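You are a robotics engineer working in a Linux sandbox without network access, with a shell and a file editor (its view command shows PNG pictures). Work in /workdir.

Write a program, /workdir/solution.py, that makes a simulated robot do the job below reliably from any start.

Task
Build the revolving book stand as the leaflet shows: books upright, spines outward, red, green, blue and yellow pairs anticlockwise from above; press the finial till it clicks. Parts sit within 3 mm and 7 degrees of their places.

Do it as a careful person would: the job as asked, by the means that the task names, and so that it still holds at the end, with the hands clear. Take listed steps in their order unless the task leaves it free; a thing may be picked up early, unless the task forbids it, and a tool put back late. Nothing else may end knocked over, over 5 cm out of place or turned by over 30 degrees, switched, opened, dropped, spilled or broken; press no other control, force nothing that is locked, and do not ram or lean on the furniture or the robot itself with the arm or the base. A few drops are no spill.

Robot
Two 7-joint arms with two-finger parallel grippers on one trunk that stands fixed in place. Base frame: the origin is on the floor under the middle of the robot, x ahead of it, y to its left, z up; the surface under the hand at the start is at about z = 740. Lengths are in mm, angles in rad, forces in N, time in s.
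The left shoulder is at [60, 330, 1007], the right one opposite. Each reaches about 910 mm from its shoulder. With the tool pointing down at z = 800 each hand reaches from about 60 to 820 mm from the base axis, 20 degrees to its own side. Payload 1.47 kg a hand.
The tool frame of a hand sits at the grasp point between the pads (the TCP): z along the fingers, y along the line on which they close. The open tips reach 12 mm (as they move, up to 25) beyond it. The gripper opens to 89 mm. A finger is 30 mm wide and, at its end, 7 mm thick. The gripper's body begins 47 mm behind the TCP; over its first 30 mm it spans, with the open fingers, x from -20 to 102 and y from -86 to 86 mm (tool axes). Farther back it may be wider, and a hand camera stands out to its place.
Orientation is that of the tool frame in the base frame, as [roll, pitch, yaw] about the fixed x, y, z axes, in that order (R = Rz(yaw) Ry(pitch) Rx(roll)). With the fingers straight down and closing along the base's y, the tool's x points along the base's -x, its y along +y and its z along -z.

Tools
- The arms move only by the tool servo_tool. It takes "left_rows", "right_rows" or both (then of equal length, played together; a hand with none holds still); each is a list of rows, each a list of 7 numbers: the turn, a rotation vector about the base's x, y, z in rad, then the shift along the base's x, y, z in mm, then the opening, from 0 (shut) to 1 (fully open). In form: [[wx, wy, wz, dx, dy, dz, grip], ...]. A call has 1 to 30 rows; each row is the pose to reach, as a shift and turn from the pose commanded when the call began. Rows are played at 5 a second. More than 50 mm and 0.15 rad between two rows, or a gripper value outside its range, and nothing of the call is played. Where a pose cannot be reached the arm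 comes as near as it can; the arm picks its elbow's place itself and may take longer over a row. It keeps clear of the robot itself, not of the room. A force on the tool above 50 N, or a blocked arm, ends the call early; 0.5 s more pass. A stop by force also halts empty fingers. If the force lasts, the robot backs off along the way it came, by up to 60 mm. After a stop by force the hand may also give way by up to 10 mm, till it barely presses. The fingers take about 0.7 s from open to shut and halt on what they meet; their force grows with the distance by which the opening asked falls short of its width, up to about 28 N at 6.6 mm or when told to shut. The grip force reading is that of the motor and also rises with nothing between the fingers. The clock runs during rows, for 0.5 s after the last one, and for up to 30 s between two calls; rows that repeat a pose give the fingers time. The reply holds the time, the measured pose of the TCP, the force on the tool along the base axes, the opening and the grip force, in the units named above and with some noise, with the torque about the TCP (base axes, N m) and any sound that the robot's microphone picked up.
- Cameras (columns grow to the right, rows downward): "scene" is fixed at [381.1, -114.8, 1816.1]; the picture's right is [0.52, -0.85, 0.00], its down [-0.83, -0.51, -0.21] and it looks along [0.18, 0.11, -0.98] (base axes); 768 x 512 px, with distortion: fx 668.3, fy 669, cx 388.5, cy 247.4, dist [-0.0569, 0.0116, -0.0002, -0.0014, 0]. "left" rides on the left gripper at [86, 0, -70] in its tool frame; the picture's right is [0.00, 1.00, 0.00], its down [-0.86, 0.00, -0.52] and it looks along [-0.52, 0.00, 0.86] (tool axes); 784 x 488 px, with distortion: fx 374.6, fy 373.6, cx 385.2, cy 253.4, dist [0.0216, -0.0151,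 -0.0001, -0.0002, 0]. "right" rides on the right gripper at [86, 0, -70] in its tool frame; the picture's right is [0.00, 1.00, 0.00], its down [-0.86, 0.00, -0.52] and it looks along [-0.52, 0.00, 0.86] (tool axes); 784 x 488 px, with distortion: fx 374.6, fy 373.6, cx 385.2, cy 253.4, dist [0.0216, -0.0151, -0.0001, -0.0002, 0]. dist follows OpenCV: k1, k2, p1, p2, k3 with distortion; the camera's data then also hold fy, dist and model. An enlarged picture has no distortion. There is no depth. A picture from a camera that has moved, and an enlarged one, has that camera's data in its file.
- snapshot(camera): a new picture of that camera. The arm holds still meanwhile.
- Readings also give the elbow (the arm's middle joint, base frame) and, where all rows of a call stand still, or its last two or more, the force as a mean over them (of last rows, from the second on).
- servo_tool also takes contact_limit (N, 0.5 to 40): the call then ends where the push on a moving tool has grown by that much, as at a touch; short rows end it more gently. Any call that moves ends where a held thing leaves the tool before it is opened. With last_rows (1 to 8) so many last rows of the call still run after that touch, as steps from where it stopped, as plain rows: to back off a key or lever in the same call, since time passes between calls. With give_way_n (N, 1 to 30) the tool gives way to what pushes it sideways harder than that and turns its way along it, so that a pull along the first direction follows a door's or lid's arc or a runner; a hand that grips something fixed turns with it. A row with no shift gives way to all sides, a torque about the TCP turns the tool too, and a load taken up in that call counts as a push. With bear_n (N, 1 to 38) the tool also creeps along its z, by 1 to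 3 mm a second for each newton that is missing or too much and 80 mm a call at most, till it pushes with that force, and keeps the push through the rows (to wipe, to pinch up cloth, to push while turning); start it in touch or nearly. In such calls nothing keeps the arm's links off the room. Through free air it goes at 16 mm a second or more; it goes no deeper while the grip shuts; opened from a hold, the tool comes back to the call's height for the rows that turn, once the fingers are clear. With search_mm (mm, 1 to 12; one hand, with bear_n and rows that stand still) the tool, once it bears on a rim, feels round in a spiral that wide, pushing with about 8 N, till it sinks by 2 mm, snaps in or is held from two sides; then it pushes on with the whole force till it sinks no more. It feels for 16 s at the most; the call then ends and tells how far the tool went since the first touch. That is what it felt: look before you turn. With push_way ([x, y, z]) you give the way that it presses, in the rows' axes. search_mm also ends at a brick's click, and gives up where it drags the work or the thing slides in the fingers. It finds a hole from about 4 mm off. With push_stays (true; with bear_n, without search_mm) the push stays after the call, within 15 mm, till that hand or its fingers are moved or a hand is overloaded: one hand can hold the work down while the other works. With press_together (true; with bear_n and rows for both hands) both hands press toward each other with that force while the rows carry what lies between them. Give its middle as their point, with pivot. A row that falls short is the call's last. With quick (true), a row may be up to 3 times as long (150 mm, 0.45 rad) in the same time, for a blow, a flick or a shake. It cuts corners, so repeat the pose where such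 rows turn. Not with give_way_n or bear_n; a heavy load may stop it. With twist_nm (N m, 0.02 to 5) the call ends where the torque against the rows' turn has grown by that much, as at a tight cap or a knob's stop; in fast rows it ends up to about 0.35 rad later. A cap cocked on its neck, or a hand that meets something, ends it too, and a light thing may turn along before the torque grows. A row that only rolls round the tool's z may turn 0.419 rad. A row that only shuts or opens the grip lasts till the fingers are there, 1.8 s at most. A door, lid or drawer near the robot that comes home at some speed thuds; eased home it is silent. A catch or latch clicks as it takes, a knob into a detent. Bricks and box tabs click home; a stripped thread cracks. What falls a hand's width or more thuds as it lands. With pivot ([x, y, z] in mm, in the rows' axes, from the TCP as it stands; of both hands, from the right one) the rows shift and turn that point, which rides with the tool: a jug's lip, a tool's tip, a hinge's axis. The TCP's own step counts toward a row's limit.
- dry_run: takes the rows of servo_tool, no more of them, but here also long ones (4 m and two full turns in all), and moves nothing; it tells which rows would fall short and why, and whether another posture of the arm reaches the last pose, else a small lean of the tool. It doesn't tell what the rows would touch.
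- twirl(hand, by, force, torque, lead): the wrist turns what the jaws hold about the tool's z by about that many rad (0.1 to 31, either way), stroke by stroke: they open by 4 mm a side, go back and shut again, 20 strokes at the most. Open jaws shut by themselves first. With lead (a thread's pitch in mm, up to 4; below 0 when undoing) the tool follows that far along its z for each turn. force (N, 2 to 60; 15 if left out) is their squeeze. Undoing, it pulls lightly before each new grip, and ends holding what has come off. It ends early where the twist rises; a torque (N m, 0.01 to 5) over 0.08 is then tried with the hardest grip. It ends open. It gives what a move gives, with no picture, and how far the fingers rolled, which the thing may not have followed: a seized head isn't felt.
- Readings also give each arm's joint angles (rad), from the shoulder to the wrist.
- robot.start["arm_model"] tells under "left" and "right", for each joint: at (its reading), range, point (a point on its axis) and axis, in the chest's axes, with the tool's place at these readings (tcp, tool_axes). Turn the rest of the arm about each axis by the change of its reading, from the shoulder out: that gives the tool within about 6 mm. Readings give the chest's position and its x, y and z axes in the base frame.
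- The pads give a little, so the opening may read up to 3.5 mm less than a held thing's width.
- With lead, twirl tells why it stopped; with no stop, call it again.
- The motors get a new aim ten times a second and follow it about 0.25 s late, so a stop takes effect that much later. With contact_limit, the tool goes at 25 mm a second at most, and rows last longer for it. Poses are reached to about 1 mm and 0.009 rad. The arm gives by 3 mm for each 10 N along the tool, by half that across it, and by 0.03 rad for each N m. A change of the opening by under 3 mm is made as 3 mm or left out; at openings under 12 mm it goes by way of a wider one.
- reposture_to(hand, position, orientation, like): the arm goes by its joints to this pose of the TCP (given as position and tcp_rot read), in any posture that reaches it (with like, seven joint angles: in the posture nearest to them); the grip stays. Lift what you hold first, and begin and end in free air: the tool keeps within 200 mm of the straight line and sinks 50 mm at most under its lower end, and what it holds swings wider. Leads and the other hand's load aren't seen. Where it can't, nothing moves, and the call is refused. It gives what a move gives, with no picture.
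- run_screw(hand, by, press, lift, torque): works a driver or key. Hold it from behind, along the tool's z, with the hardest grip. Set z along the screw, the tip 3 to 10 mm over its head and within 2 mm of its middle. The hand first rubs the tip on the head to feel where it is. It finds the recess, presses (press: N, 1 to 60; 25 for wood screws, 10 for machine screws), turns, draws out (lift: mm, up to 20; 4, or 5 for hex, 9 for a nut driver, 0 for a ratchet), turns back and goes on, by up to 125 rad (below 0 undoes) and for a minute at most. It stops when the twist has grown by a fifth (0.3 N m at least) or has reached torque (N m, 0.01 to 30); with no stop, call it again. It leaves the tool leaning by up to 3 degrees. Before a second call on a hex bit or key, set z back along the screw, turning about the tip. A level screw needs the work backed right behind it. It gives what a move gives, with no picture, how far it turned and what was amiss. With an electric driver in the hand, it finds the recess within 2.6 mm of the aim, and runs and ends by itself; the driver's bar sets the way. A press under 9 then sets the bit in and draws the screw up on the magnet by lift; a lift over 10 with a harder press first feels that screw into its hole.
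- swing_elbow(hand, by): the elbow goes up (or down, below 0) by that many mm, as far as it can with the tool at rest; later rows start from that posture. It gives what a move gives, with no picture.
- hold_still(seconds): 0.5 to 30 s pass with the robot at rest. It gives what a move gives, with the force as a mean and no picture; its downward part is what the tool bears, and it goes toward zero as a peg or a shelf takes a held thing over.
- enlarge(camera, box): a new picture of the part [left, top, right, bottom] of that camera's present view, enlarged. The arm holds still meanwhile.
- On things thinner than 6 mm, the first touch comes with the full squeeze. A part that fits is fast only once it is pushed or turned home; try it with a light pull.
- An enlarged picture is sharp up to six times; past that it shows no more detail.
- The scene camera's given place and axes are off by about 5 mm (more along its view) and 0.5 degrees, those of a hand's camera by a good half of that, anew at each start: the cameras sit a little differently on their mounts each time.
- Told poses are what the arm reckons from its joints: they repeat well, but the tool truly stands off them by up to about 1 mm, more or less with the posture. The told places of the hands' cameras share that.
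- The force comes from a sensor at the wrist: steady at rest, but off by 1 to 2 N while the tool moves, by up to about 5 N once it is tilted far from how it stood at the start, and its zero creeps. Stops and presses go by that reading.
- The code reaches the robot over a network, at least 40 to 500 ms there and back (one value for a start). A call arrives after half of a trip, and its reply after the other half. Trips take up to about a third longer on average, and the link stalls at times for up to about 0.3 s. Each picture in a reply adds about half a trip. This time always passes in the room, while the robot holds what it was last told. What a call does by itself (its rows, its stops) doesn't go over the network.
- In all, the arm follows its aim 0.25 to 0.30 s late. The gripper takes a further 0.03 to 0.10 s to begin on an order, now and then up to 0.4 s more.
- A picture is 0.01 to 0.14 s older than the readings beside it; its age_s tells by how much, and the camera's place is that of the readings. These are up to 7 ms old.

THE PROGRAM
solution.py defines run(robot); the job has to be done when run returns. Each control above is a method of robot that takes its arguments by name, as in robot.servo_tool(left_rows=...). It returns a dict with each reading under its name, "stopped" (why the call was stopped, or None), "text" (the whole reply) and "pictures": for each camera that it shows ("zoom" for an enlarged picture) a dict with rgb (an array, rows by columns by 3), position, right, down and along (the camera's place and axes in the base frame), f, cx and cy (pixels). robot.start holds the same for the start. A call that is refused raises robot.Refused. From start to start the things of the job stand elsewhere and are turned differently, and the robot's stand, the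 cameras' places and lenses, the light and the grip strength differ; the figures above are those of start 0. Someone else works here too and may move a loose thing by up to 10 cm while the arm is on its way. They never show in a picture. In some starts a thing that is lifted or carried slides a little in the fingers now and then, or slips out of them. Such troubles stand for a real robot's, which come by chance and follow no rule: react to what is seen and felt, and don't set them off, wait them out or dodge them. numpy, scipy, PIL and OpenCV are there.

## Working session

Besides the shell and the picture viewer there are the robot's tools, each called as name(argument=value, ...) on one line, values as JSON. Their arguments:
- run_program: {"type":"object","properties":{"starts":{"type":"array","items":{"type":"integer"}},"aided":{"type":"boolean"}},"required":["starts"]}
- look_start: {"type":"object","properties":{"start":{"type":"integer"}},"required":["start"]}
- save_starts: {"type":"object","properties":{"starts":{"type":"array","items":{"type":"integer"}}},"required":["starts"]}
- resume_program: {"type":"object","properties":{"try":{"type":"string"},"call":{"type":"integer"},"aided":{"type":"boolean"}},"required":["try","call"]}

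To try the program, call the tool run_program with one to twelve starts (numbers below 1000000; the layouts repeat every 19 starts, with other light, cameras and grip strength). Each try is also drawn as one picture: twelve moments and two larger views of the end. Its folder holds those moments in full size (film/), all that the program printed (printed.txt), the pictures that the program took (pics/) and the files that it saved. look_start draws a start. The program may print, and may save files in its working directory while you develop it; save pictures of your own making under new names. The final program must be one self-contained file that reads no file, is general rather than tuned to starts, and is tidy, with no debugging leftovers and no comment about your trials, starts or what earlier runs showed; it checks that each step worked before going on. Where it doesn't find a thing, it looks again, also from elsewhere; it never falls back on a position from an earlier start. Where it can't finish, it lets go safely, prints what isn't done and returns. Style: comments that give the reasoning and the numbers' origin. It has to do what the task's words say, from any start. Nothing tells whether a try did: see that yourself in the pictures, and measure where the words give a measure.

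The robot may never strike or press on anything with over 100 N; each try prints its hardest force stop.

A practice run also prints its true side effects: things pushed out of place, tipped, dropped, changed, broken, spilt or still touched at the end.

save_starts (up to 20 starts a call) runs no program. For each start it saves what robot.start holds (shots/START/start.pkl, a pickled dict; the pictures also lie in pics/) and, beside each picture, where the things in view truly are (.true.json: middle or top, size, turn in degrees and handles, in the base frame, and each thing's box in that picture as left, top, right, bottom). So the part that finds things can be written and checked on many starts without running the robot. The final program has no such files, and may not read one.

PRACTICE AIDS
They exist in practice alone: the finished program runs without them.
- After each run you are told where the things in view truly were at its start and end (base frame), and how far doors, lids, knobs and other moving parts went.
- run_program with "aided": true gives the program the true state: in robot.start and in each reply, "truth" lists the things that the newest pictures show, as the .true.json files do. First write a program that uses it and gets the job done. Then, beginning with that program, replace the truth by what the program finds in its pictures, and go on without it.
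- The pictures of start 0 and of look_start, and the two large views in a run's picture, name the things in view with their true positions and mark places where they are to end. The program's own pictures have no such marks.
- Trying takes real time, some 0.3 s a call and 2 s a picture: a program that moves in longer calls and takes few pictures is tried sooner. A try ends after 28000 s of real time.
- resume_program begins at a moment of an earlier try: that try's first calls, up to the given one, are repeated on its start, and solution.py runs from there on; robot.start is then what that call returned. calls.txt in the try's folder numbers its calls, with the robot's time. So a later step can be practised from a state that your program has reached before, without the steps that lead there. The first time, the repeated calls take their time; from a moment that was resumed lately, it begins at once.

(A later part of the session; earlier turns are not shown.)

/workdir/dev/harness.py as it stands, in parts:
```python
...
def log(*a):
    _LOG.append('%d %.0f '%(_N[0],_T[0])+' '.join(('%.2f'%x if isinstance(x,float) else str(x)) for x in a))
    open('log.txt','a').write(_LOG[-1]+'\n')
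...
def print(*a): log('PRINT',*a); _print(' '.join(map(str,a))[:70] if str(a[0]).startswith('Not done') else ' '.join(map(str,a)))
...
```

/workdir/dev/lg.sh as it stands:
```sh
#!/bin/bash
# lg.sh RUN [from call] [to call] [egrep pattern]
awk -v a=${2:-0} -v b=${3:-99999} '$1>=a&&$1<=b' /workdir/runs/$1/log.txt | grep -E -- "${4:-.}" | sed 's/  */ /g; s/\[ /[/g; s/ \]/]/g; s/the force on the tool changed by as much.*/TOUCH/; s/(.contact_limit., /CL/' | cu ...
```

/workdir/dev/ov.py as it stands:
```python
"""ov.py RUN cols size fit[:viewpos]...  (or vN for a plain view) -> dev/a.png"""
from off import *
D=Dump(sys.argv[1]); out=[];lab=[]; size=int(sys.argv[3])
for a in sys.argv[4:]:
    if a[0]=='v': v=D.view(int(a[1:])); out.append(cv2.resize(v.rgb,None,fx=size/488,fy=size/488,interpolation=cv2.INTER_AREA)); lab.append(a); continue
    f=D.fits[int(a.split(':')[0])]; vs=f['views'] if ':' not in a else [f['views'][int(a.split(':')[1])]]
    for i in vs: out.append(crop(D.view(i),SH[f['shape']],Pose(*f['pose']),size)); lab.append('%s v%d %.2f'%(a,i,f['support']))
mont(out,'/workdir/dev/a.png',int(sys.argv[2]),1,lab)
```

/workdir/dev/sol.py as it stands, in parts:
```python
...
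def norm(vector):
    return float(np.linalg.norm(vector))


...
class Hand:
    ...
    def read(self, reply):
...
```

View /workdir/dev/a.png

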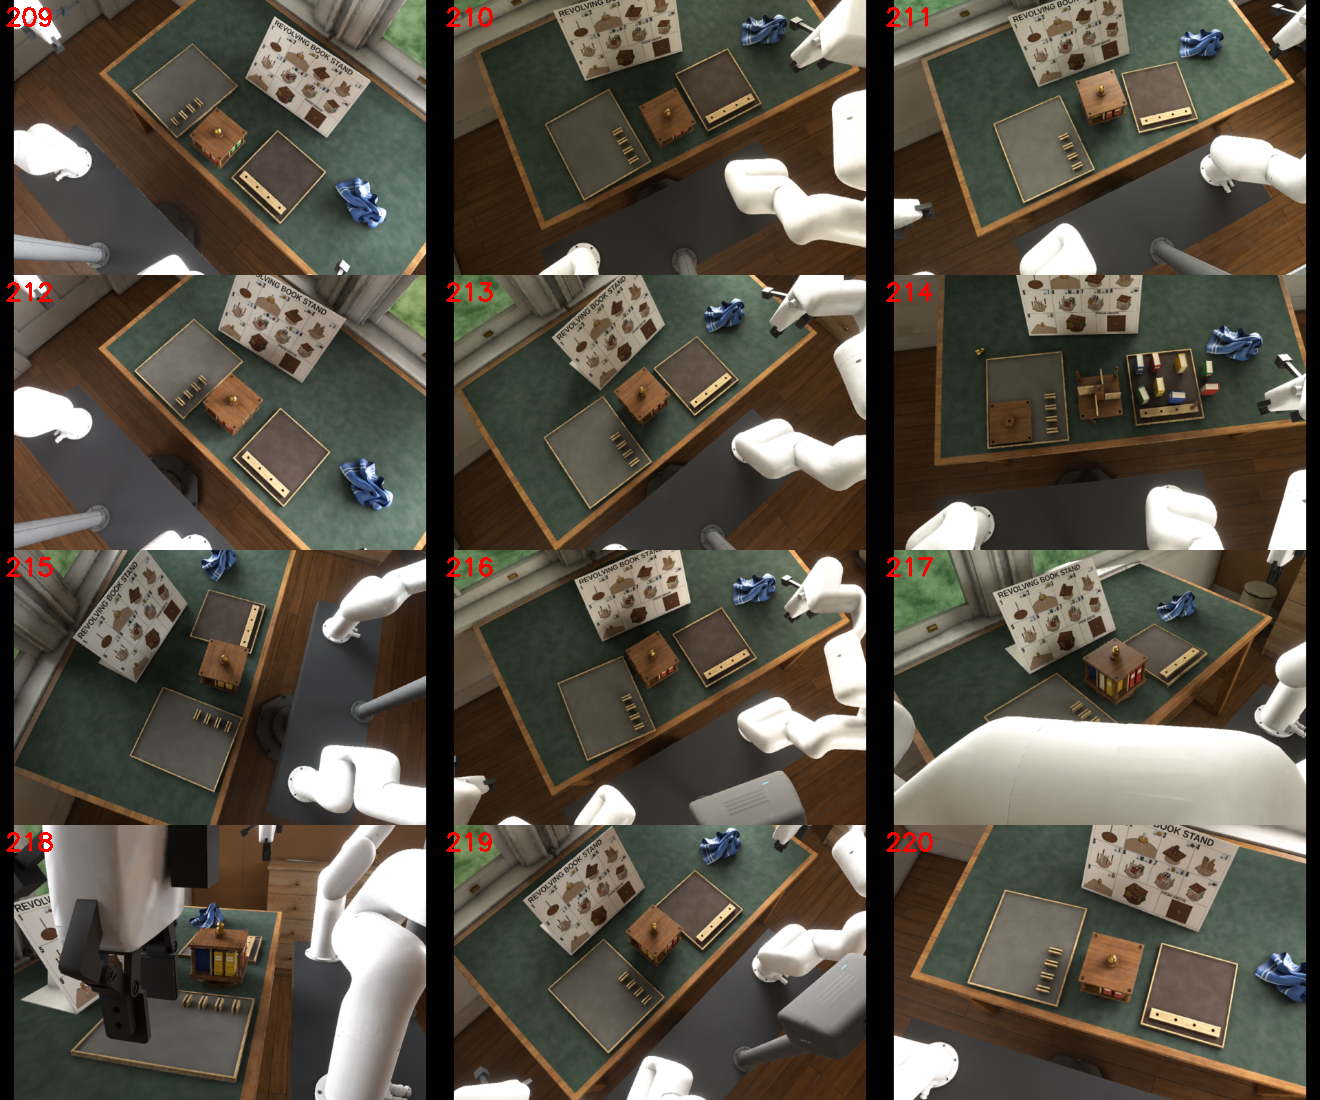

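```bash
cd /workdir && W=160 dev/lg.sh 061_start211 535 560 '.' | cut -c1-150;  W=160 dev/lg.sh 061_start211 362 371 'fit#|SEE_' | cut -c1-150
```

```text
535 757 . r ser 2 [-7.9 1.4 0.] -> [386.7, -66.4, 816.0] F [0.5, -0.1, 0.0] o 12.10 j357 [0.08 -0.24 -2.06 0.52] 
536 759 . r ser 4 [0. 0. 132.] -> [386.7, -66.5, 948.0] F [0.4, 0.2, 0.0] o 12.10 j357 [0.09 -0.12 -2.18 0.93] 
537 759 fit#557 lower deck [153] s=0.91 [489.15 -43.86 764.13] yaw -9.43 lean [0.07 0.15] step [0.25 0.42 -0.05] [-0.05 0.03 0.32]
537 759 fit#558 book [153] s=0.88 [437.85 -75.49 779.3] yaw 170.16 lean [0.37 -0.18] step [0.03 0.22 0.02] [-0.28 -0.35 -0.41]
537 759 SEE_BOOK [0.63 0.05 0.02] yaw -0.41 lean [-0.35 0.28]
537 759 STEP green book 1
538 764 . r ser 20 [62.6 -307.9 -1.7] -> [449.8, -374.6, 946.1] F [0.4, 0.1, 0.1] o 33.10 j357 [-0.13 -0.04 -0.34 1.05] 
539 765 . r ser 4 [9.4 -46.1 -0.2] -> [459.0, -420.4, 946.1] F [0.4, 0.3, 0.1] o 33.10 j357 [-0.16 -0.04 -0.05 1.03] 
540 765 fit#559 book [154] s=0.90 [484.47 -378.63 746.99] yaw 171.89 lean [-0.13 -0.09] step [0.11 0.27 -0.01] [-0.08 0.21 -0.07]
540 765 fit#560 book [154] s=0.90 [484.48 -378.61 746.9] yaw 171.89 lean [-0.16 -0.09] step [0.02 -0.02 -0.09] [-0. 0.04 -0.]
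540 765 fit#561 book [154] s=0.64 [486.71 -379.08 747.67] yaw -7.99 lean [0.01 -0.13] step [0.16 -0.14 0.67] [0.02 0.14 0.12]
541 767 . r ser 3 [6. 44.3 -0.] -> [465.4, -375.3, 946.1] F [0.5, 0.0, 0.0] o 33.10 j357 [-0.09 -0.02 0.04 1.03] 
542 768 . r ser 3 [-0. -0.1 -84.1] -> [465.6, -376.0, 862.2] F [0.5, 0.2, 0.1] o 33.10 j357 [-0.1 -0.01 0.04 0.76] 
543 768 fit#562 book [155] s=0.89 [484.78 -379.02 747.54] yaw 171.92 lean [-0.03 -0.04] step [-0.43 0.32 0.64] [0.07 -0.13 0.03]
543 768 PICK green book [484.96 -379.08 748.] yaw 171.92 lean [-0. -0.] up [-0. -0. 1.] bottom 748.00 grasp [465.65 -376.34 824.92] yaw 171.92 lean [0
544 770 . r ser 2 [0.5 -0.4 -12.] -> [464.9, -376.2, 849.5] F [0.4, 0.2, 0.3] o 33.10 j357 [-0.1 -0. 0.03 0.73] 
545 772 . r ser 5 [0.1 0. -25.] CL5) -> [465.8, -376.1, 825.0] F [0.3, 0.1, 0.3] o 33.10 j357 [-0.1 0.01 0.02 0.65] 
546 772 . r ser 1 [0. 0. 0.] -> [465.8, -376.2, 825.2] F [0.1, 0.1, 0.5] o 23.90 j357 [-0.1 0.01 0.02 0.65] 
547 772 fit#563 book [156] s=0.89 [484.85 -379.02 747.65] yaw 172.00 lean [0.22 -0.21] step [-0.09 0.21 -0.58] [-0.22 -0.15 0.03]
548 774 . r ser 2 [-0. -0. 4.] -> [465.8, -376.2, 829.0] F [0.5, -0.1, -0.5] o 23.90 j357 [-0.1 0.01 0.02 0.67] 
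549 775 . r ser 2 [-0. -0. 8.] -> [465.8, -376.2, 837.2] F [0.3, 0.0, 0.3] o 23.90 j357 [-0.1 0. 0.03 0.69] 
550 776 . r ser 3 [-0. -0. 16.1] -> [466.3, -376.7, 852.6] F [0.3, 0.2, -0.5] o 23.90 j357 [-0.1 -0. 0.03 0.74] 
551 778 . r ser 3 [0. 0. 57.] -> [466.0, -376.4, 910.3] F [0.4, 0.1, -0.4] o 23.90 j357 [-0.1 -0.02 0.04 0.92] 
552 781 . r ser 13 [12.1 172.9 50.9] -> [477.8, -203.7, 961.4] F [0.2, -0.1, -0.5] o 23.90 j357 [0.04 0.04 -1.14 1.05] 
553 782 . r ser 3 [4. 70.1 -0.1] -> [481.6, -133.1, 960.8] F [0.3, 0.0, -0.4] o 23.90 j357 [0.12 0.03 -0.99 1.05] 
554 782 fit#564 book [157] s=0.00 [485.22 -111.2 883.71] yaw -99.47 lean [-0.18 -1.84] step [0. -0. 0.] [-0. 0. 0.]
554 782 fit#565 book [157] s=0.84 [484.19 -117.23 874.21] yaw -99.47 lean [1.04 5.45] step [-1.42 0. -7.28] [0. -7.39 -0.]
554 782 fit#566 book [157] s=0.84 [483.95 -118.8 875.85] yaw -99.52 lean [1.52 8.33] step [-3.39 0. -0.61] [0. 1.86 -0.]
554 782 fit#567 book [157] s=0.40 [484.61 -114.85 881.4] yaw -99.48 lean [0.41 1.66] step [0. -0. 0.] [-0. -0. 0.]
554 782 fit#568 book [157] s=0.80 [484.44 -115.88 878.65] yaw -99.49 lean [0.8 4.01] step [-1.57 0. -1.25] [0. -0.1 0.]
554 782 fit#569 book [157] s=0.57 [484.99 -118.97 875.85] yaw -99.75 lean [1.34 8.36] step [-0. 0.73 -0.] [0.19 0. -0.27]
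554 782 SEE_LOAD green book n 25 moved [-7.96 1.05 7.61] [-0.21 -10.31 0.26]
555 782 fit#570 lower deck [158] s=0.76 [488.48 -44.2 765.] yaw -9.26 lean [-0.37 -0.28] step [-0.91 -0.85 0.87] [0.5 -0.37 0.17]
556 784 . r ser 3 [-3.5 -8.6 -8.4] -> [478.9, -142.6, 953.1] F [0.3, 0.0, -0.2] o 23.90 j357 [0.07 0.25 -1.21 0.91] 
557 785 . r ser 1 [-0.4 0.3 0.] -> [478.0, -141.9, 952.7] F [0.2, -0.1, -0.3] o 23.90 j357 [0.07 0.25 -1.21 0.91] 
557 785 SETTLE [-0.27 -0.22 0.32] yaw -0.32 lean [0.15 0.04]
558 789 . r ser 16 [0.8 0.1 -76.1] CL4) -> [478.4, -141.4, 876.2] F [0.2, -0.1, -0.2] o 23.90 j357 [0.08 0.3 -1.28 0.69] 
559 789 fit#571 book [159] s=0.76 [484.08 -111.83 795.46] yaw -99.15 lean [-0.46 -2.28] step [0.04 -0. -0.02] [0. -0.05 -0.]
559 789 fit#572 book [159] s=0.76 [484.08 -111.84 795.48] yaw -99.15 lean [-0.45 -2.22] step [-0.02 -0. 0.03] [0. -0.11 -0.]
559 789 fit#573 book [159] s=0.80 [480.97 -131.69 789.13] yaw -99.15 lean [1.87 12.65] step [3.2 -0. 1.57] [0. 0.52 -0.]
559 789 fit#574 book [159] s=0.64 [480.98 -131.55 788.1] yaw -99.15 lean [1.78 12.02] step [3.35 0. -0.39] [0. -2.56 -0.]
559 789 fit#575 book [159] s=0.80 [484. -112.34 795.32] yaw -99.15 lean [-0.37 -1.72] step [-0.09 -0. 0.37] [0. 0.44 -0.]
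559 789 fit#576 book [159] s=0.50 [484.14 -111.84 795.46] yaw -99.22 lean [-0.5 -2.28] step [-0. -0.02 -0.] [0.05 -0. -0.07]
559 789 SEE_LOAD green book n 25 moved [-0.09 0.06 0.02] [-0.06 -0.05 0.06]
560 789 fit#577 lower deck [160] s=0.88 [488.74 -44.16 765.38] yaw -9.40 lean [-0. -0.11] step [0.54 0.26 0.37] [-0.23 0.34 -0.14]
364 529 fit#393 post [106] s=0.42 [336.07 -229.97 750.22] yaw -0.02 lean [1.28 -0.17] step [-0.04 -0.19 0.16] [-0.06 -0.11 0.]
371 539 fit#394 post [107] s=0.52 [423.71 23.23 882.42] yaw 110.53 lean [0.39 -0.38] step [0.05 -0. -0.04] [0. 0.01 0.]
371 539 fit#395 post [107] s=0.48 [423.89 22.75 882.67] yaw 110.53 lean [0.23 0.06] step [0.17 -0. 0.22] [0. 0.49 0.]
371 539 fit#396 post [107] s=0.08 [423.74 23.12 878.88] yaw 110.53 lean [0.36 -0.3] step [0.05 -0. -0.06] [0. 0.01 0.]
371 539 fit#397 post [107] s=0.48 [423.84 22.86 881.84] yaw 110.53 lean [0.42 -0.47] step [-0.46 0. 0.56] [-0. -0.11 -0.]
371 539 fit#398 post [107] s=0.12 [423.88 22.61 867.26] yaw 110.53 lean [0.26 -0.02] step [-0.08 -0. 0.05] [0. -0.01 0.]
371 539 fit#399 post [107] s=0.53 [423.44 23.13 882.43] yaw 110.53 lean [0.63 -0.29] step [-0. -0.06 0.] [0.25 -0. -0.]
371 539 SEE_LOAD post n 14 moved [0.03 -0.28 0.03] [0.25 -0.01 -0.]
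```

```bash
cd /workdir/dev && python3 ov.py 061_start211 3 420 563 569 565 576 393 399; W=160 ./lg.sh 061_start211 371 420 'fit#.*lower deck' | cut -c1-130
```

```text
372 539 fit#400 lower deck [108] s=0.83 [486.81 -43.93 765.08] yaw -1.53 lean [0.16 0.1] step [-0.63 0.47 -0.74] [-0.31 0.02 0.16]
375 542 fit#407 lower deck [110] s=0.91 [487.17 -44.42 764.95] yaw -1.53 lean [0.2 0.15] step [0.41 -0.43 -0.14] [-0.05 0.04 0.]
402 569 fit#432 lower deck [115] s=0.94 [488.36 -44.83 765.11] yaw -5.49 lean [0.2 0.12] step [1.2 -0.4 0.16] [0.03 0. -3.97]
```

View /workdir/dev/a.png

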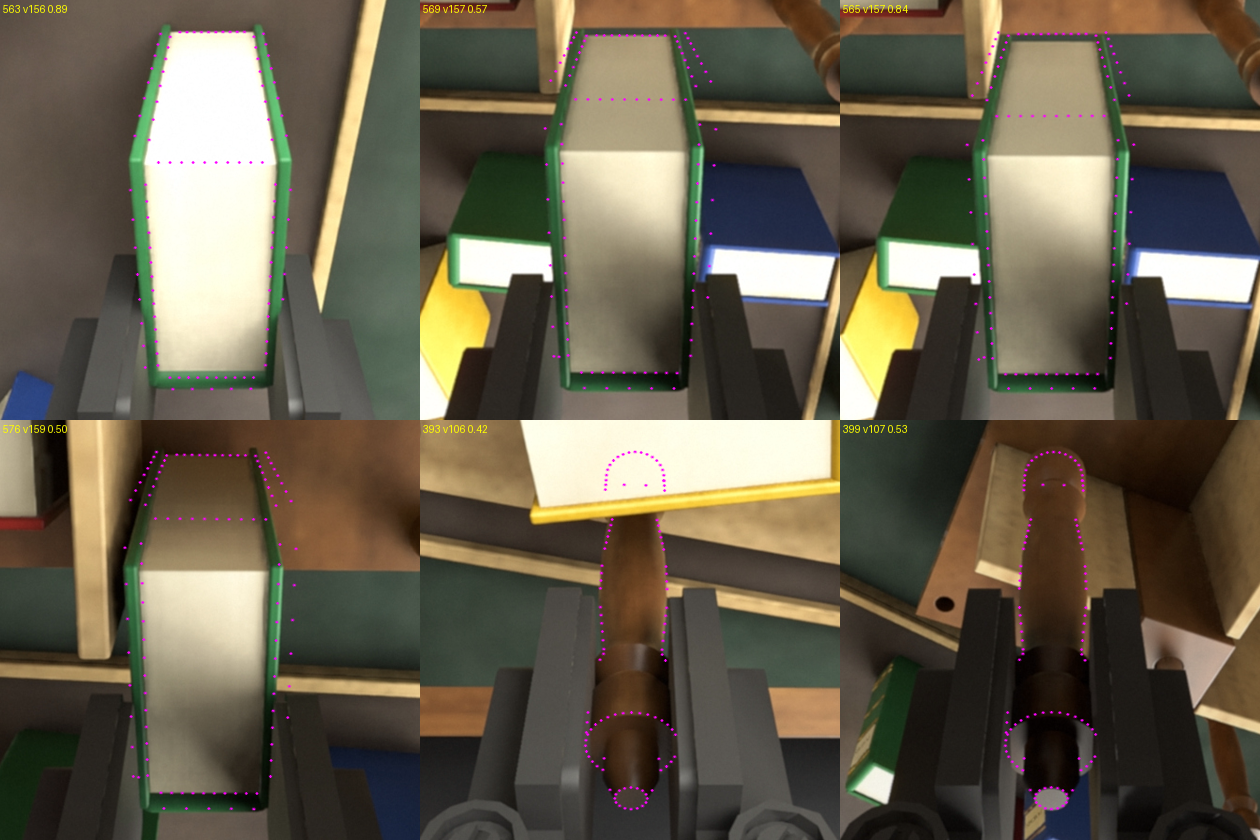

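```bash
cd /workdir && grep -n "^class Edges" -A125 src/14_view.py; sed -n 1,46p dev/off.py; ls dev
```

```text
126:class Edges:
127-    """A shape's outline laid over one picture, with the picture's edges near each sample."""
128-
129-    def __init__(self, shape, pose, view, spread=0, about=(0, 0, 0), screens=()):
130-        samples = shape.outline(pose.inverse()(view.camera.p))
131-        screens = [*screens, *(load for load in view.load if load.shape.name != shape.name)]
132-        samples = samples[view.sees(pose(samples[:, :3]), screens)]
133-        self.view, self.points, self.directions = view, samples[:, :3], samples[:, 3:]
134-        self.pixels = view.project(pose(self.points))
135-        along = view.project(pose(self.points + 0.05 * self.directions)) - self.pixels
136-        self.normals = np.c_[-along[:, 1], along[:, 0]] / (np.hypot(*along.T)[:, None] + 1e-12)
137-        self.jacobian = np.stack([self.shift(nudged(pose, 1e-3 * axis, about)) * 1e3
138-                                  for axis in np.eye(6)], axis=1)
139-        # An edge is good to about 0.7 pixels, and the models to about 0.2 mm.
140-        self.blur = np.full(len(samples), np.hypot(0.7, 0.2 * view.K[0, 0] / norm(pose.p - view.camera.p)))
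141-        self.offsets = self.strengths = np.zeros((0, 6))
142-        if len(samples):
143-            reach = np.linalg.norm(self.jacobian * spread, axis=1).max() * 2.5 + 7 * self.blur[0]
144-            self.offsets, self.strengths = view.edges_across(self.pixels, self.normals, min(int(reach), 120))
145-
146-    def evidence(self):
147-        """How many samples lie on a strong edge. Faint edges are everywhere, and count little."""
148-        return (self.strengths ** 2 / (1 + (self.offsets / (2.5 * self.blur[:, None])) ** 2)).max(1).sum()
149-
150-    def traced(self):
151-        """The samples that have a clear edge within about a millimetre, each moved exactly onto it."""
152-        worth = self.strengths / (1 + (self.offsets / (5 * self.blur[:, None])) ** 2)
153-        across, by = self.jacobian[:, :3], self.offsets[np.arange(len(worth)), worth.argmax(1)]
154-        moved = self.points + across * (by / ((across ** 2).sum(1) + 1e-9))[:, None]
155-        return np.c_[moved, self.directions][worth.max(1) > 0.4]
156-
157-    def shift(self, pose):
158-        return ((self.view.project(pose(self.points)) - self.pixels) * self.normals).sum(1)
159-
160-
161-class Fit:
162-    """The pose near `guess` at which a shape's outline lies best on the pictures' edges.
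163-
164-    `spread` tells how far off the guess may be (three shifts, three turns, in the shape's axes).
165-    A cloud of trial poses that shrinks round the best one gets past stray edges; least squares
166-    then finish. `met` tells which samples of the visible outline lie on an edge, and `support`
167-    their share: under 0.35 where the thing is not, 0.45 to 0.98 where it is."""
168-
169-    DICE = np.random.default_rng(0)
170-
171-    def __init__(self, shape, guess, views, spread, about=(0, 0, 0), screens=(), start=np.zeros(6)):
172-        spread, about = np.maximum(spread, 1e-6), np.array(about, float)
173-        self.step, self.support, self.stretch = start.copy(), 0.0, 0.0
174-        self.pose = nudged(guess, self.step, about)
175-        for share, slack in [(1, 1), (0.6, 1), (0.35, 1), (0.2, 1), (0.1, 1), (0, 3), (0, 2), (0, 1), (0, 1)]:
176-            self.edges = [Edges(shape, self.pose, view, share * spread, about, screens) for view in views]
177-            J, blur, offsets, strengths = (np.concatenate([getattr(e, name) for e in self.edges])
178-                                           for name in ("jacobian", "blur", "offsets", "strengths"))
179-            if len(J) < 4:
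180-                return
181-            if share:
182-                trials = np.vstack([np.zeros(6), self.DICE.normal(size=(500, 6))]) * share * spread
183-                width = np.hypot(blur, 0.3 * share * np.linalg.norm(J * spread, axis=1))
184-                moved = (trials @ J.T / width).astype(np.float32)
185-                near = np.zeros_like(moved)
186-                for offset, strength in zip(np.float32(offsets.T / width), np.float32(strengths.T)):
187-                    near = np.maximum(near, strength / (1 + (moved - offset) ** 2))
188-                self.step += trials[np.argmax(near.mean(1) - 0.002 * (((self.step + trials) / spread) ** 2).sum(1))]
189-            else:
190-                weights = strengths / (1 + (offsets / (slack * blur[:, None])) ** 2) ** 2
191-                self.matched = offsets[np.arange(len(J)), weights.argmax(1)]
192-                self.weight = weights.max(1) / blur ** 2
193-                normal = J.T @ (J * self.weight[:, None]) + np.diag(spread ** -2.0)
194-                self.step += np.linalg.solve(normal, J.T @ (self.weight * self.matched) - self.step / spread ** 2)
195-            self.pose = nudged(guess, self.step, about)
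196-        self.met = ((abs(offsets) < 1.5 * blur[:, None]) & (strengths > 0.25)).any(1)
197-        self.support, self.stretch = float(self.met.sum() / max(len(J), 25)), ((self.step / spread) ** 2).sum()
198-
199-
200-def best_fit(shape, guess, views, spread, about=(0, 0, 0), screens=()):
201-    """A fit can settle on a parallel edge, so a doubtful one is tried again from where it ended."""
202-    best = Fit(shape, guess, views, spread, about, screens)
203-    for _ in range(3):
204-        if best.support > 0.9:
205-            break
206-        best = max(best, Fit(shape, guess, views, spread, about, screens, best.step), key=lambda f: f.support)
207-    return best
208-
209-
210-def calibrate(hand, fits, level):
211-    """Finds how the camera sits on its mount: only with the right mount do views of the deck
212-    from several headings and places agree. Returns the deck's pose and the misfit in pixels."""
213-    deck = upright(at_height(np.mean([fit.pose.p for fit in fits], axis=0), level), fits[0].pose.yaw)
214-
215-    def misses(x):
216-        hand.mount = nudged(Pose(), x[:6])
217-        return np.concatenate([(fit.edges[0].shift(nudged(deck, x[6:])) - fit.matched) * np.sqrt(fit.weight)
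218-                               for fit in fits])
219-
220-    # The mount is told to 3 mm and 0.3 degrees; the deck lies level at a known height.
221-    spread = np.array([3, 3, 3, 0.005, 0.005, 0.005, 9, 9, 0.05, 0.001, 0.001, 0.1])
222-    x = np.zeros(12)
223-    for _ in range(4):
224-        miss = misses(x)
225-        J = np.stack([(misses(x + 1e-4 * axis) - miss) * 1e4 for axis in np.eye(12)], axis=1)
226-        x -= np.linalg.solve(J.T @ J + np.diag(spread ** -2.0), J.T @ miss + x / spread ** 2)
227-    return nudged(deck, x[6:]), float(np.sqrt(np.mean(misses(x) ** 2)))
import sys,pickle,glob,time; sys.path.insert(0,'/workdir/dev')
from sol import *; from mont import mont
np.set_printoptions(precision=2,suppress=True,linewidth=170)
CAM=Pose([86,0,-70],np.array([[0,1,0],[-np.cos(.5431),0,-np.sin(.5431)],[-np.sin(.5431),0,np.cos(.5431)]]).T)
class FH:
    def __init__(s): s.mount=Pose(); s.balance=np.ones(3); s.opening=0; s.pose=Pose(); s.thing=None
def mkview(pic,h=None,opening=0):
    h=h or FH(); h.opening=opening; v=View(pic,h); v.tool=v.told@CAM.inverse(); return v
def overlay(v,items,k=1,crop=None):
    img=cv2.resize(v.rgb,None,fx=k,fy=k,interpolation=cv2.INTER_CUBIC); U=[]
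    for shape,pose in items:
        X=pose(shape.outline(pose.inverse()(v.camera.p))[:,:3]); X=X[v.sees(X)]
        for u in v.project(X):
            U.append(u); cv2.circle(img,tuple(np.round(((u+.5)*k-.5)*16).astype(int).tolist()),12,(255,0,255),-1,cv2.LINE_AA,4)
    if crop and U:
        c=((np.min(U,0)+np.max(U,0))/2*k).astype(int); x,y=np.clip(c-crop//2,0,np.array(img.shape[1::-1])-crop); img=img[y:y+crop,x:x+crop]
    return img
def score(samples,pose,views,sig=0.2):
    """mean edge strength near samples (callable eye->samples)"""
    tot=[]
    for v in views:
        class S: outline=staticmethod(samples)
        e=Edges(S,pose,v,np.zeros(6),np.zeros(3),())
        w=np.hypot(.6,sig*v.K[0,0]/norm(pose.p-v.camera.p))
        if len(e.points): tot.append((e.strengths/(1+(e.offsets/w)**2)).max(1))
    return np.concatenate(tot).mean()
import sol
SH={s.name:s for s in vars(sol).values() if isinstance(s,Shape)}
class Dump:
    def __init__(s,run):
        s.dir=glob.glob('/workdir/runs/'+(run if 'start' in run else run+'_*'))[0]
        d=pickle.load(open(s.dir+'/dump.pkl','rb')); s.views,s.fits=d['views'],d['fits']; s.h={}; s.d=d
        for k in d['mount']: s.h[k]=FH(); s.h[k].mount=Pose(*d['mount'][k]); s.h[k].balance=d['balance'][k]; s.h[k].side=k
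    def view(s,i):
        e=s.views[i]; h=s.h[e['side']]; h.pose=Pose(*e['tool']); h.opening=e['opening']; h.thing=e.get('load') and Thing(SH[e['load'][0]],Pose(*e['load'][1:]))
        return View(dict(e['pic'],rgb=cv2.imdecode(e['jpg'],1)),h)
    def args(s,k):
        f=s.fits[k]
        return dict(shape=SH[f['shape']],guess=Pose(*f['guess']),views=[s.view(i) for i in f['views']],spread=f['spread'],about=f['about'],screens=[Thing(SH[n],Pose(p,R)) for n,p,R in f['screens']])
def crop(v,shape,pose,size):
    X=pose(shape.outline(pose.inverse()(v.camera.p))[:,:3]); X=X[v.sees(X)]; U=v.project(X)
    if not len(U): return cv2.resize(v.rgb,(size,size))
    c=(U.min(0)+U.max(0))/2; k=size/((U.max(0)-U.min(0)).max()*1.15+10)
    img=cv2.warpAffine(v.rgb,np.array([[k,0,size/2-k*c[0]],[0,k,size/2-k*c[1]]]),(size,size),flags=cv2.INTER_CUBIC)
    for u in (U-c)*k+size/2: cv2.circle(img,tuple(np.round(u*16).astype(int).tolist()),12,(255,0,255),-1,cv2.LINE_AA,4)
    return img
_cfg.py
a.log
a.png
acc.py
acc2.py
arm.py
audit.py
b.log
b.png
base0.py
book.png
c.png
ck.py
cks.py
collect.py
cols.py
drive.py
e1.py
e2.py
e3.py
ed.py
ends.py
exp1.py
exp2.py
f2.py
f_load.py
go.sh
harness.py
leaf.py
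lg.sh
lint.py
m1.png
m2.png
m3.png
meas1.py
mini.py
mk.sh
mk_loads.py
mont.py
off.py
ov.py
p.txt
post.png
postcases.pkl
pushes.py
shift.py
show.py
sol.py
src_011
st.sh
t1.py
t163.py
t2.py
t_b.py
t_book.py
t_c.py
t_cal.py
t_col.py
t_fall.py
t_fall2.py
t_find.py
t_fit.py
t_fix.py
t_fix2.py
t_label.py
t_lev.py
t_load.py
t_near.py
t_near2.py
t_near3.py
t_p2.py
t_p73.py
t_pages.py
t_part.py
t_pg.py
t_post.py
t_post129.py
t_post2.py
t_print.py
t_reach.py
t_rim.py
t_slide.py
t_spine.py
t_spot.py
t_stock.py
t_table.py
t_top.py
t_wal.py
t_wal2.py
t_wal3.py
t_wal4.py
t_wal5.py
t_wal6.py
tries.py
v_load.py
vis0.py
x_askew.py
x_flip.py
x_model.py
x_old.py
x_part.py
x_resync.py
x_rim.py
x_room.py
x_stage.py
x_unw.py
```

```bash
cd /workdir/dev && cat mk_loads.py t_load.py | head -80; cat > t_sl.py <<'E'
import re,glob,numpy as np
for f in sorted(glob.glob('/workdir/runs/0[456]*_start*/log.txt')):
    L=open(f).read().split('\n')
    for i,l in enumerate(L):
        m=re.search(r'SEE_LOAD (.*?) n (\d+) moved \[(.*?)\] \[(.*?)\]',l)
        if m:
            mv=np.array(m[3].split(),float); rot=np.array(m[4].split(),float)
            s=re.search(r'fit#(\d+).* s=([\d.]+)',L[i-1])
            if np.linalg.norm(mv)>2.5 or ('book' in m[1] and float(s[2])<0.6):
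                nxt=[x for x in L[i:] if 'LOWER' in x][0]
                z=re.search(r'([\d.]+) *\] ([\d.]+)',nxt)
                print(f.split('/')[3],l.split()[0],m[1],'n',m[2],mv.round(1),rot.round(1),'fit',s[1],s[2],'lower err %.1f'%(float(z[1])-float(z[2])))
E
python3 t_sl.py
```

```text
"""collects every grip (trace view + later see_load views, with truth) into /tmp/loads.pkl"""
from off import *
import re,os
G=[]
for d in sorted(sum((glob.glob('/workdir/runs/%s_*'%a) for a in sys.argv[1:]),[])):
    D=Dump(os.path.basename(d)); g=None; last=None; touched=False
    for l in open(d+'/log.txt'):
        if ' PICK ' in l: g=None; want=True; touched=False; name=l.split('PICK ')[1].split(' [')[0]
        m=re.search(r'fit#(\d+) ',l)
        if m:
            last=int(m.group(1)); f=D.fits[last]
            if g is None and len(f['views'])==1 and D.views[f['views'][0]]['load']:
                v=D.views[f['views'][0]]
                g=dict(run=os.path.basename(d),name=name,mount=D.d['mount'][v['side']],balance=D.d['balance'][v['side']],views=[dict(v,n=f['views'][0],fit=f['pose'],touched=False)]); G.append(g)
        if ' LOWER ' in l: touched=True
        if 'SEE_LOAD' in l and g and len(g['views'])<5:
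            f=D.fits[last]; g['views'].append(dict(D.views[f['views'][0]],n=f['views'][0],fit=f['pose'],touched=touched))
G=[g for g in G if len(g['views'])>1]
for g in G:
    sh=SH[g['views'][0]['load'][0]]
    for v in g['views']:
        T=Pose(*v['tool']); m=Pose(*v['fit'])(sh.middle); v['est']=T.inverse()(m)
        c=[np.array(t['centre'],float) for t in v['truth'] or [] if sh.name in t['name'] and 'centre' in t and 'board' not in t['name']]
        c=min(c,key=lambda c:norm(c-m)) if c else None
        v['true']=T.inverse()(c) if c is not None and norm(c-m)<20 else np.full(3,np.nan); v['truth']=None
pickle.dump(G,open('/tmp/loads.pkl','wb')); print(len(G))
for i,g in enumerate(G):
    v0=g['views'][0]
    if any(np.nanmax(abs(np.r_[0,v['true']-v0['true'],v['est']-v0['est']]))>1.5 for v in g['views']):
        print(i,g['run'][:3]+g['run'][9:],g['name'],' | '.join('%st%.1f,%.1f e%.1f,%.1f'%('*'*v['touched'],*(v['true']-v0['true'])[[0,2]],*(v['est']-v0['est'])[[0,2]]) for v in g['views'][1:4]))
from off import *
G=pickle.load(open('/tmp/loads.pkl','rb'))
def play(g,verbose=False):
    h=FH(); h.__class__=Hand; h.mount=Pose(*g['mount']); h.balance=g['balance']; b=Job.__new__(Job); out=[]
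    for k,e in enumerate(g['views'][:4]):
        h.opening=e['opening']
        if not k: h.pose=Pose(*e['tool']); h.thing=Thing(SH[e['load'][0]],Pose(),g['name'].split()[0] if 'book' in g['name'] else None); h.hold(Pose(*e['load'][1:]))
        h.note(Pose(*e['tool'])); h.look=lambda p=None: View(dict(e['pic'],rgb=cv2.imdecode(e['jpg'],1)),h)
        try: (b.see_load if k else b.trace_load)(h)
        except Trouble: print('TROUBLE',end=' ')
        if not k: h0=h.held
        out.append(np.r_[(h.held(h.thing.shape.middle)-h0(h.thing.shape.middle))[[0,2]],np.degrees(turn_vector(h.held.R@h0.R.T))[1]])
    return out,len(h.trace.edges)

def one(i):
    out,n=play(G[i]); return out,n
if __name__=='__main__':
  from multiprocessing import Pool
  t0=time.time(); I=[int(a) for a in sys.argv[1:]] or [i for i,g in enumerate(G) if 'deck' not in g['name'] and 'ring' not in g['name'] or i in(369,373)]
  R=dict(zip(I,Pool(2).map(one,I,4))); pickle.dump(R,open('/tmp/load_res.pkl','wb')); E={}
  for i in I:
    g=G[i]; out,n=R[i]; v0=g['views'][0]; T=[(v['true']-v0['true'])[[0,2]] for v in g['views'][:4]]
    T=[t if np.isfinite(t[0]) else (v['est']-v0['est'])[[0,2]] for t,v in zip(T,g['views'])]
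    if sys.argv[1:] or any(abs(t[1]-o[1])>1.9 or (abs(o).max()>1 and abs(t-o[:2]).max()>1.25) for t,o in zip(T,out)):
        print(i,g['run'][:3]+g['run'][9:],g['name'],n,'err0 %.1f,%.1f'%tuple((v0['true']-v0['est'])[[0,2]]),' | '.join('%s%s%.1f,%.1f e%.1f,%.1f,%.1f'%('*'*v['touched'],'t?'[int(np.isnan(v['true'][0]+v0['true'][0]))],*t,*o) for v,t,o in list(zip(g['views'],T,out))[1:]))
  print(time.time()-t0)
040_start137 186 partition n 18 [ 0.1 -0.2  4.7] [0.2 0.  0.1] fit 176 0.89 lower err -1.3
040_start137 224 partition n 17 [ 1.9 -0.1  6.1] [-0.2  0.8 -0.1] fit 208 0.86 lower err -0.7
040_start138 485 red book n 49 [5.1 0.1 3.2] [-0.1  5.4  0. ] fit 400 0.91 lower err -0.0
040_start139 266 partition n 24 [3.7 0.1 1.1] [-0.1  2.5 -0.2] fit 293 0.89 lower err -1.0
040_start139 567 blue book n 21 [-6.4  0.1  4. ] [-0.2 -6.2  0.2] fit 503 0.56 lower err 3.4
040_start139 571 blue book n 21 [-0.1 -0.5 -0.1] [0.4 0.  0.1] fit 510 0.55 lower err 3.4
040_start139 575 blue book n 21 [-0.1 -0.2  0.1] [ 0.1 -0.   0.1] fit 517 0.51 lower err 3.2
040_start139 578 blue book n 21 [-0.1 -0.1  0. ] [ 0.1 -0.   0. ] fit 523 0.54 lower err 3.4
040_start139 585 blue book n 21 [ 0. -0. -0.] [-0.  0. -0.] fit 529 0.53 lower err 3.2
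040_start139 588 blue book n 21 [-0. -0.  0.] [ 0. -0.  0.] fit 535 0.52 lower err 3.8
040_start139 761 yellow book n 44 [ 5.4 -0.1  2.8] [ 0.6  5.5 -0.1] fit 685 0.44 lower err 10.5
040_start139 765 yellow book n 44 [ 0.1 -0.2  0. ] [0.2 0.1 0. ] fit 692 0.44 lower err 10.5
040_start139 773 yellow book n 44 [ 0.  -0.1 -0. ] [0.  0.  0.1] fit 699 0.44 lower err 9.9
040_start139 780 yellow book n 44 [-0.  -0.1 -0. ] [ 0.1 -0.   0.1] fit 705 0.43 lower err 9.9
040_start139 787 yellow book n 44 [-0.1 -0.1 -0.1] [0.1 0.1 0.1] fit 711 0.44 lower err 10.1
040_start139 794 yellow book n 44 [ 0.2 -0.1  0.1] [0.1 0.1 0.1] fit 717 0.44 lower err 11.9
040_start140 141 lower deck n 130 [-0.   0.2 13.5] [-0.2 -0.1  0.1] fit 134 0.94 lower err -0.1
040_start140 248 partition n 20 [ 0.3 -0.1  4. ] [0.1 0.2 0.1] fit 219 0.91 lower err -1.0
040_start140 489 red book n 29 [-3.5 -0.4  2.2] [ 0.5 -3.6 -0.1] fit 350 0.86 lower err -0.4
040_start141 152 lower deck n 136 [-0.2  0.   4.8] [-0.1 -0.2  0.1] fit 156 0.92 lower err -0.9
040_start141 201 partition n 21 [-0.3 -0.   4.1] [ 0.  -0.2  0.2] fit 208 0.89 lower err -0.9
040_start141 282 partition n 20 [-0.2  0.3  5.3] [-0.1 -0.1 -0.2] fit 262 0.92 lower err -1.1
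040_start141 438 red book n 51 [ 2.5 -0.   1.6] [ 0.2  2.6 -0.3] fit 361 0.88 lower err -0.5
040_start141 717 yellow book n 44 [ 3.4 -0.3  2.1] [0.3 3.5 0. ] fit 567 0.81 lower err 0.8
040_start143 151 partition n 19 [-1.1  0.1 15.9] [ 0.  -0.4  0.1] fit 155 0.94 lower err -1.7
040_start143 182 partition n 19 [0.4 0.2 4.1] [-0.1 -0.1  0. ] fit 173 0.94 lower err -0.9
040_start143 454 red book n 30 [-2.9  0.1  2.1] [-0.1 -2.9  0. ] fit 372 0.71 lower err -1.0
040_start146 538 green book n 45 [2.5 0.1 1.6] [-0.2  2.7  0.1] fit 427 0.87 lower err -0.3
040_start146 581 blue book n 14 [-0.  -0.5 -0. ] [ 0.2 -0.   0.1] fit 458 0.57 lower err 0.0
040_start147 337 partition n 20 [1.  0.4 7.2] [-0.3  0.7  0.2] fit 282 0.89 lower err -0.5
040_start147 578 red book n 46 [ 3.3 -0.2  2. ] [ 0.2  3.4 -0.1] fit 428 0.87 lower err -0.0
041_start148 214 partition n 20 [-0.   0.1  6.2] [ 0.1 -0.3 -0.2] fit 250 0.91 lower err -0.7
041_start148 677 yellow book n 22 [-0.2  0.1 -0.3] [ 0.   0.  -0.2] fit 586 0.59 lower err 2.8
041_start148 685 yellow book n 22 [-0.2 -0.  -0. ] [ 0.  -0.1 -0.2] fit 604 0.54 lower err 0.4
041_start149 635 blue book n 17 [-2.6 -0.   1.8] [-0.2 -2.6  0.2] fit 501 0.88 lower err -0.5
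041_start149 708 yellow book n 35 [3.  0.  1.8] [-0.   3.   0.3] fit 559 0.89 lower err 0.2
041_start150 229 partition n 16 [0.2 0.2 6.7] [-0.1 -0.   0.1] fit 205 0.91 lower err -1.1
041_start150 468 green book n 25 [-3.1  0.2  2.3] [-0.2 -3.1 -0. ] fit 373 0.87 lower err -0.6
041_start151 495 green book n 25 [-2.4  0.3  1.4] [-0.5 -2.3 -0. ] fit 395 0.65 lower err -1.8
041_start153 168 partition n 20 [0.  0.1 3.6] [ 0.2 -0.1 -0.5] fit 165 0.91 lower err -0.9
041_start154 660 yellow book n 35 [ 7.1 -0.5  4.1] [0.  6.7 0.1] fit 527 0.46 lower err 9.2
041_start154 664 yellow book n 35 [-0. -0. -0.] [-0.3 -0.   0.3] fit 534 0.47 lower err 9.2
041_start154 671 yellow book n 35 [-0.   0.2 -0. ] [ 0.2 -0.  -0.2] fit 541 0.41 lower err 9.5
041_start154 677 yellow book n 35 [-0.  -0.1 -0. ] [0.  0.  0.1] fit 547 0.45 lower err 9.2
041_start154 684 yellow book n 35 [-0. -0. -0.] [-0. -0.  0.] fit 553 0.44 lower err 9.4
041_start154 691 yellow book n 35 [-0.  0.  0.] [-0. -0.  0.] fit 559 0.44 lower err 10.9
041_start156 133 lower deck n 128 [-0.1  0.1  4.8] [-0.1 -0.  -0. ] fit 153 0.87 lower err -0.4
041_start156 189 partition n 21 [ 0.8  0.3 11.9] [-0.2  0.1  0.1] fit 205 0.86 lower err -1.1
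041_start156 495 green book n 46 [ 3. -0.  2.] [-0.   3.1  0. ] fit 411 0.86 lower err -0.5
041_start156 625 blue book n 25 [-2.7 -0.1  2.4] [ 0.  -2.8 -0.1] fit 503 0.77 lower err -1.4
041_start157 561 red book n 30 [-3.2  0.2  2. ] [-0.2 -3.1 -0. ] fit 456 0.75 lower err -0.9
041_start159 261 partition n 18 [-0.1 -0.1  2.5] [ 0.2  0.  -0.2] fit 220 0.88 lower err 9.2
041_start159 712 yellow book n 38 [ 2.5 -0.   1.7] [0.  2.6 0. ] fit 548 0.93 lower err 0.0
047_start163 176 partition n 20 [ 0.2 -1.2 16. ] [0.7 1.5 0.6] fit 205 0.93 lower err 9.0
047_start163 258 partition n 15 [ 0.2 -0.1  5. ] [-0.   0.7  0.2] fit 266 0.95 lower err -0.7
047_start164 306 partition n 24 [-0.5 -0.1  9.3] [ 0.   0.1 -0. ] fit 280 0.94 lower err -0.8
047_start164 558 green book n 18 [-2.9  0.1  1.6] [-0.1 -2.7 -0.3] fit 463 0.65 lower err 2.3
047_start164 566 green book n 18 [-0.1 -0.  -0. ] [ 0.  -0.  -0.1] fit 477 0.58 lower err -0.1
047_start164 698 blue book n 49 [ 3.9 -0.1  2.3] [ 0.3  4.1 -0.1] fit 580 0.83 lower err 0.1
047_start164 740 yellow book n 27 [-3.3 -0.2  2.1] [ 0.3 -3.4 -0.1] fit 611 0.91 lower err 0.4
047_start166 647 blue book n 25 [-0.1 -0.5  0. ] [ 0.2 -0.   0.2] fit 512 0.59 lower err -0.4
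047_start167 231 partition n 17 [ 0.2 -0.   5.8] [ 0.   0.1 -0.3] fit 257 0.85 lower err -0.8
047_start167 537 red book n 31 [-2.6 -0.8  1.4] [-0.4 -2.4 -0.1] fit 459 0.46 lower err 11.6
047_start167 541 red book n 31 [-0.   0.1 -0. ] [-0.1  0.  -0. ] fit 466 0.50 lower err 11.6
047_start168 228 partition n 19 [ 0.8 -0.5  6.5] [ 0.2  0.3 -0.1] fit 322 0.89 lower err -0.3
047_start168 668 yellow book n 51 [2.5 0.  1.5] [ 0.2  2.4 -0. ] fit 672 0.82 lower err 0.0
047_start169 648 blue book n 21 [-2.7 -0.   1.9] [-0.1 -2.7  0.2] fit 527 0.78 lower err 0.1
047_start170 255 partition n 24 [0.3 0.6 9.7] [-0.2  0.3 -0.2] fit 305 0.75 lower err -1.6
047_start170 281 partition n 18 [ 2.7 -0.2 11.8] [ 0.2  2.3 -0.4] fit 323 0.83 lower err -0.9
047_start170 589 blue book n 25 [-6.5 -0.1  5. ] [ 0.3 -6.2 -0. ] fit 589 0.86 lower err -1.4
047_start170 1753 finial n 27 [-3.1  0.2 -2.7] [-0.  -6.6 -0.2] fit 1772 0.80 lower err 1.6
047_start171 260 partition n 22 [ 0.2 -0.3 12.1] [0.2 0.1 0.1] fit 227 0.89 lower err -0.8
047_start171 483 red book n 46 [ 4.4 -0.1  2.8] [-0.   4.8 -0. ] fit 419 0.92 lower err -0.0
047_start171 626 blue book n 25 [-3.4 -0.1  2.1] [-0.1 -3.6  0.2] fit 528 0.87 lower err -0.1
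048_start170 283 partition n 19 [ 1.8  0.1 12.7] [-0.   0.1 -0. ] fit 29 0.75 lower err -1.0
052_start177 480 red book n 23 [-3.8 -0.   2.6] [ 0.2 -3.7  0.1] fit 413 0.83 lower err -0.1
052_start177 529 green book n 46 [ 3.8 -0.1  2.4] [ 0.1  4.  -0. ] fit 456 0.88 lower err -0.6
052_start177 706 yellow book n 16 [-2.4 -0.3  1.6] [ 0.3 -2.4 -0.1] fit 639 0.79 lower err -0.1
052_start178 255 partition n 23 [0.2 0.4 7.9] [-0.4 -0.1 -0.2] fit 229 0.74 lower err 1.5
052_start179 682 blue book n 25 [-4.3 -0.3  2.6] [ 0.2 -4.4  0.1] fit 718 0.80 lower err -1.4
052_start180 406 red book n 30 [-4.4 -0.1  2.8] [ 0.2 -4.6 -0. ] fit 334 0.95 lower err 0.1
052_start180 446 red book n 16 [-3.7  0.1  2.7] [-0.1 -3.6 -0. ] fit 363 0.97 lower err -0.9
054_start186 411 red book n 30 [-3.1 -0.1  1.9] [ 0.  -3.4 -0.1] fit 330 0.88 lower err 0.4
054_start186 563 blue book n 29 [-3.1 -0.3  2. ] [ 0.2 -3.2  0.2] fit 446 0.90 lower err -0.2
054_start188 308 partition n 15 [0.5 0.1 3.5] [ 0.1  0.1 -0.4] fit 285 0.75 lower err -0.4
054_start194 472 red book n 46 [2.3 0.  1.4] [-0.3  2.4  0.1] fit 430 0.89 lower err -0.6
054_start194 609 blue book n 31 [-4.5  0.1  2.8] [-0.3 -4.6  0.2] fit 522 0.90 lower err -0.8
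054_start195 530 green book n 25 [-3.5  0.7  2. ] [-0.8 -3.3  0.1] fit 417 0.59 lower err -2.1
054_start196 264 partition n 16 [ 0.3  0.  10.9] [-0.  -0.6  0. ] fit 235 0.84 lower err -0.3
054_start196 443 red book n 16 [-4.5  0.1  3.4] [-0.1 -4.4  0. ] fit 355 0.86 lower err -0.7
054_start196 796 top deck n 90 [-0.2 -0.1  4.2] [0.1 0.2 0.1] fit 627 0.37 lower err 8.7
054_start196 905 top deck n 86 [-0.3  0.1  3.1] [-0.1 -0.   1.1] fit 732 0.67 lower err 0.0
055_start197 583 blue book n 30 [-2.7 -0.2  1.8] [ 0.  -2.7  0.2] fit 461 0.86 lower err -0.1
055_start198 144 lower deck n 134 [-0.  -0.3  3.7] [ 0.3 -0.  -0.1] fit 183 0.95 lower err -0.2
055_start199 667 yellow book n 29 [-4.2 -0.3  2.7] [ 0.3 -4.4 -0. ] fit 552 0.86 lower err -0.5
055_start200 103 lower deck n 129 [-0.3  0.3  6.1] [-0.2 -0.2  0. ] fit 116 0.89 lower err -0.7
055_start200 268 partition n 19 [1.  0.1 4.4] [ 0.   0.8 -0.3] fit 235 0.89 lower err -1.2
055_start200 423 red book n 51 [3.  0.2 1.7] [-0.1  3.2 -0.1] fit 341 0.76 lower err -0.2
055_start200 726 yellow book n 29 [-3.7 -0.1  2.8] [-0.  -3.4 -0.2] fit 573 0.87 lower err 2.8
055_start200 735 yellow book n 29 [-5.3 -0.4  2.8] [ 0.2 -4.7  0.1] fit 587 0.65 lower err -1.2
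055_start204 294 partition n 20 [0.1 0.  4.2] [ 0.   0.1 -0.1] fit 400 0.87 lower err -0.7
055_start206 202 partition n 19 [-0.1 -0.1  2.6] [ 0.1 -0.2  0.2] fit 220 0.89 lower err -0.7
055_start206 517 green book n 29 [-3.4 -0.3  3.1] [ 0.1 -3.1 -0.2] fit 450 0.83 lower err -2.3
055_start206 633 yellow book n 45 [ 2.8 -0.1  1.6] [0.2 3.  0. ] fit 537 0.75 lower err 0.2
055_start206 637 yellow book n 45 [ 4.1 -0.1  2.2] [ 0.4  4.2 -0.1] fit 544 0.81 lower err 0.2
055_start207 129 lower deck n 127 [ 0.  -0.1  2.5] [ 0.1 -0.  -0. ] fit 121 0.95 lower err -0.3
055_start207 255 partition n 14 [-0.   0.2  6.5] [-0.2 -0.2 -0.4] fit 214 0.83 lower err -0.6
055_start207 632 blue book n 32 [-2.3 -0.5  1.4] [ 0.3 -2.6  0. ] fit 479 0.88 lower err -0.0
055_start208 250 partition n 16 [ 0.3 -0.1  4.8] [ 0.  -0.   0.2] fit 376 0.88 lower err -0.2
055_start208 420 partition n 21 [ 0.8 -0.2  6.9] [0.  0.5 0.2] fit 432 0.88 lower err -1.3
055_start208 676 green book n 29 [-3.7 -0.6  2.9] [ 0.1 -3.7 -0.3] fit 619 0.54 lower err 1.6
055_start208 680 green book n 29 [-0.  0.  0.] [-0. -0. -0.] fit 626 0.55 lower err 1.6
055_start208 684 green book n 29 [ 0. -0. -0.] [0.4 0.  0.1] fit 633 0.56 lower err 0.1
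055_start208 831 yellow book n 25 [-3.2 -0.3  2.1] [-0.  -3.   0.3] fit 735 0.76 lower err -0.6
061_start210 125 lower deck n 132 [-0.2 -0.1  5.5] [ 0.1 -0.  -0. ] fit 125 0.84 lower err -0.9
061_start210 421 red book n 29 [-2.8  0.   1.8] [ 0.2 -2.8 -0.3] fit 360 0.88 lower err -0.4
061_start210 501 green book n 34 [-2.4 -0.1  1.6] [ 0.3 -2.5 -0. ] fit 418 0.84 lower err -0.4
061_start211 286 partition n 17 [ 0.2 -0.1  3.1] [-0.   0.3 -0.2] fit 340 0.84 lower err -1.3
061_start211 474 red book n 33 [-2.9  0.1  1.8] [-0.1 -2.9 -0.1] fit 509 0.94 lower err -0.6
061_start211 554 green book n 25 [-8.   1.   7.6] [ -0.2 -10.3   0.3] fit 569 0.57 lower err 8.7
061_start211 559 green book n 25 [-0.1  0.1  0. ] [-0.1 -0.   0.1] fit 576 0.50 lower err 8.7
061_start211 567 green book n 25 [-0.1 -0.2 -0. ] [ 0.2 -0.  -0.1] fit 583 0.51 lower err 8.4
061_start211 574 green book n 25 [ 0.1  0.1 -0. ] [-0.1  0.   0. ] fit 589 0.50 lower err 8.7
061_start211 580 green book n 25 [-0.1 -0.   0. ] [-0. -0. -0.] fit 595 0.50 lower err 8.5
061_start211 587 green book n 25 [0.1 0.  0. ] [-0.  0.  0.] fit 601 0.52 lower err 10.5
061_start212 647 blue book n 46 [-0.3  0.1 -6. ] [ 0.2 -6.8  0. ] fit 506 0.52 lower err 23.9
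061_start219 388 partition n 22 [ 0.1 -0.   6.4] [-0.1  0.2  0.1] fit 333 0.86 lower err -1.1
061_start219 909 top deck n 87 [-0.3 -0.   2.6] [-0.1  0.1 -0.3] fit 718 0.83 lower err 0.6
```

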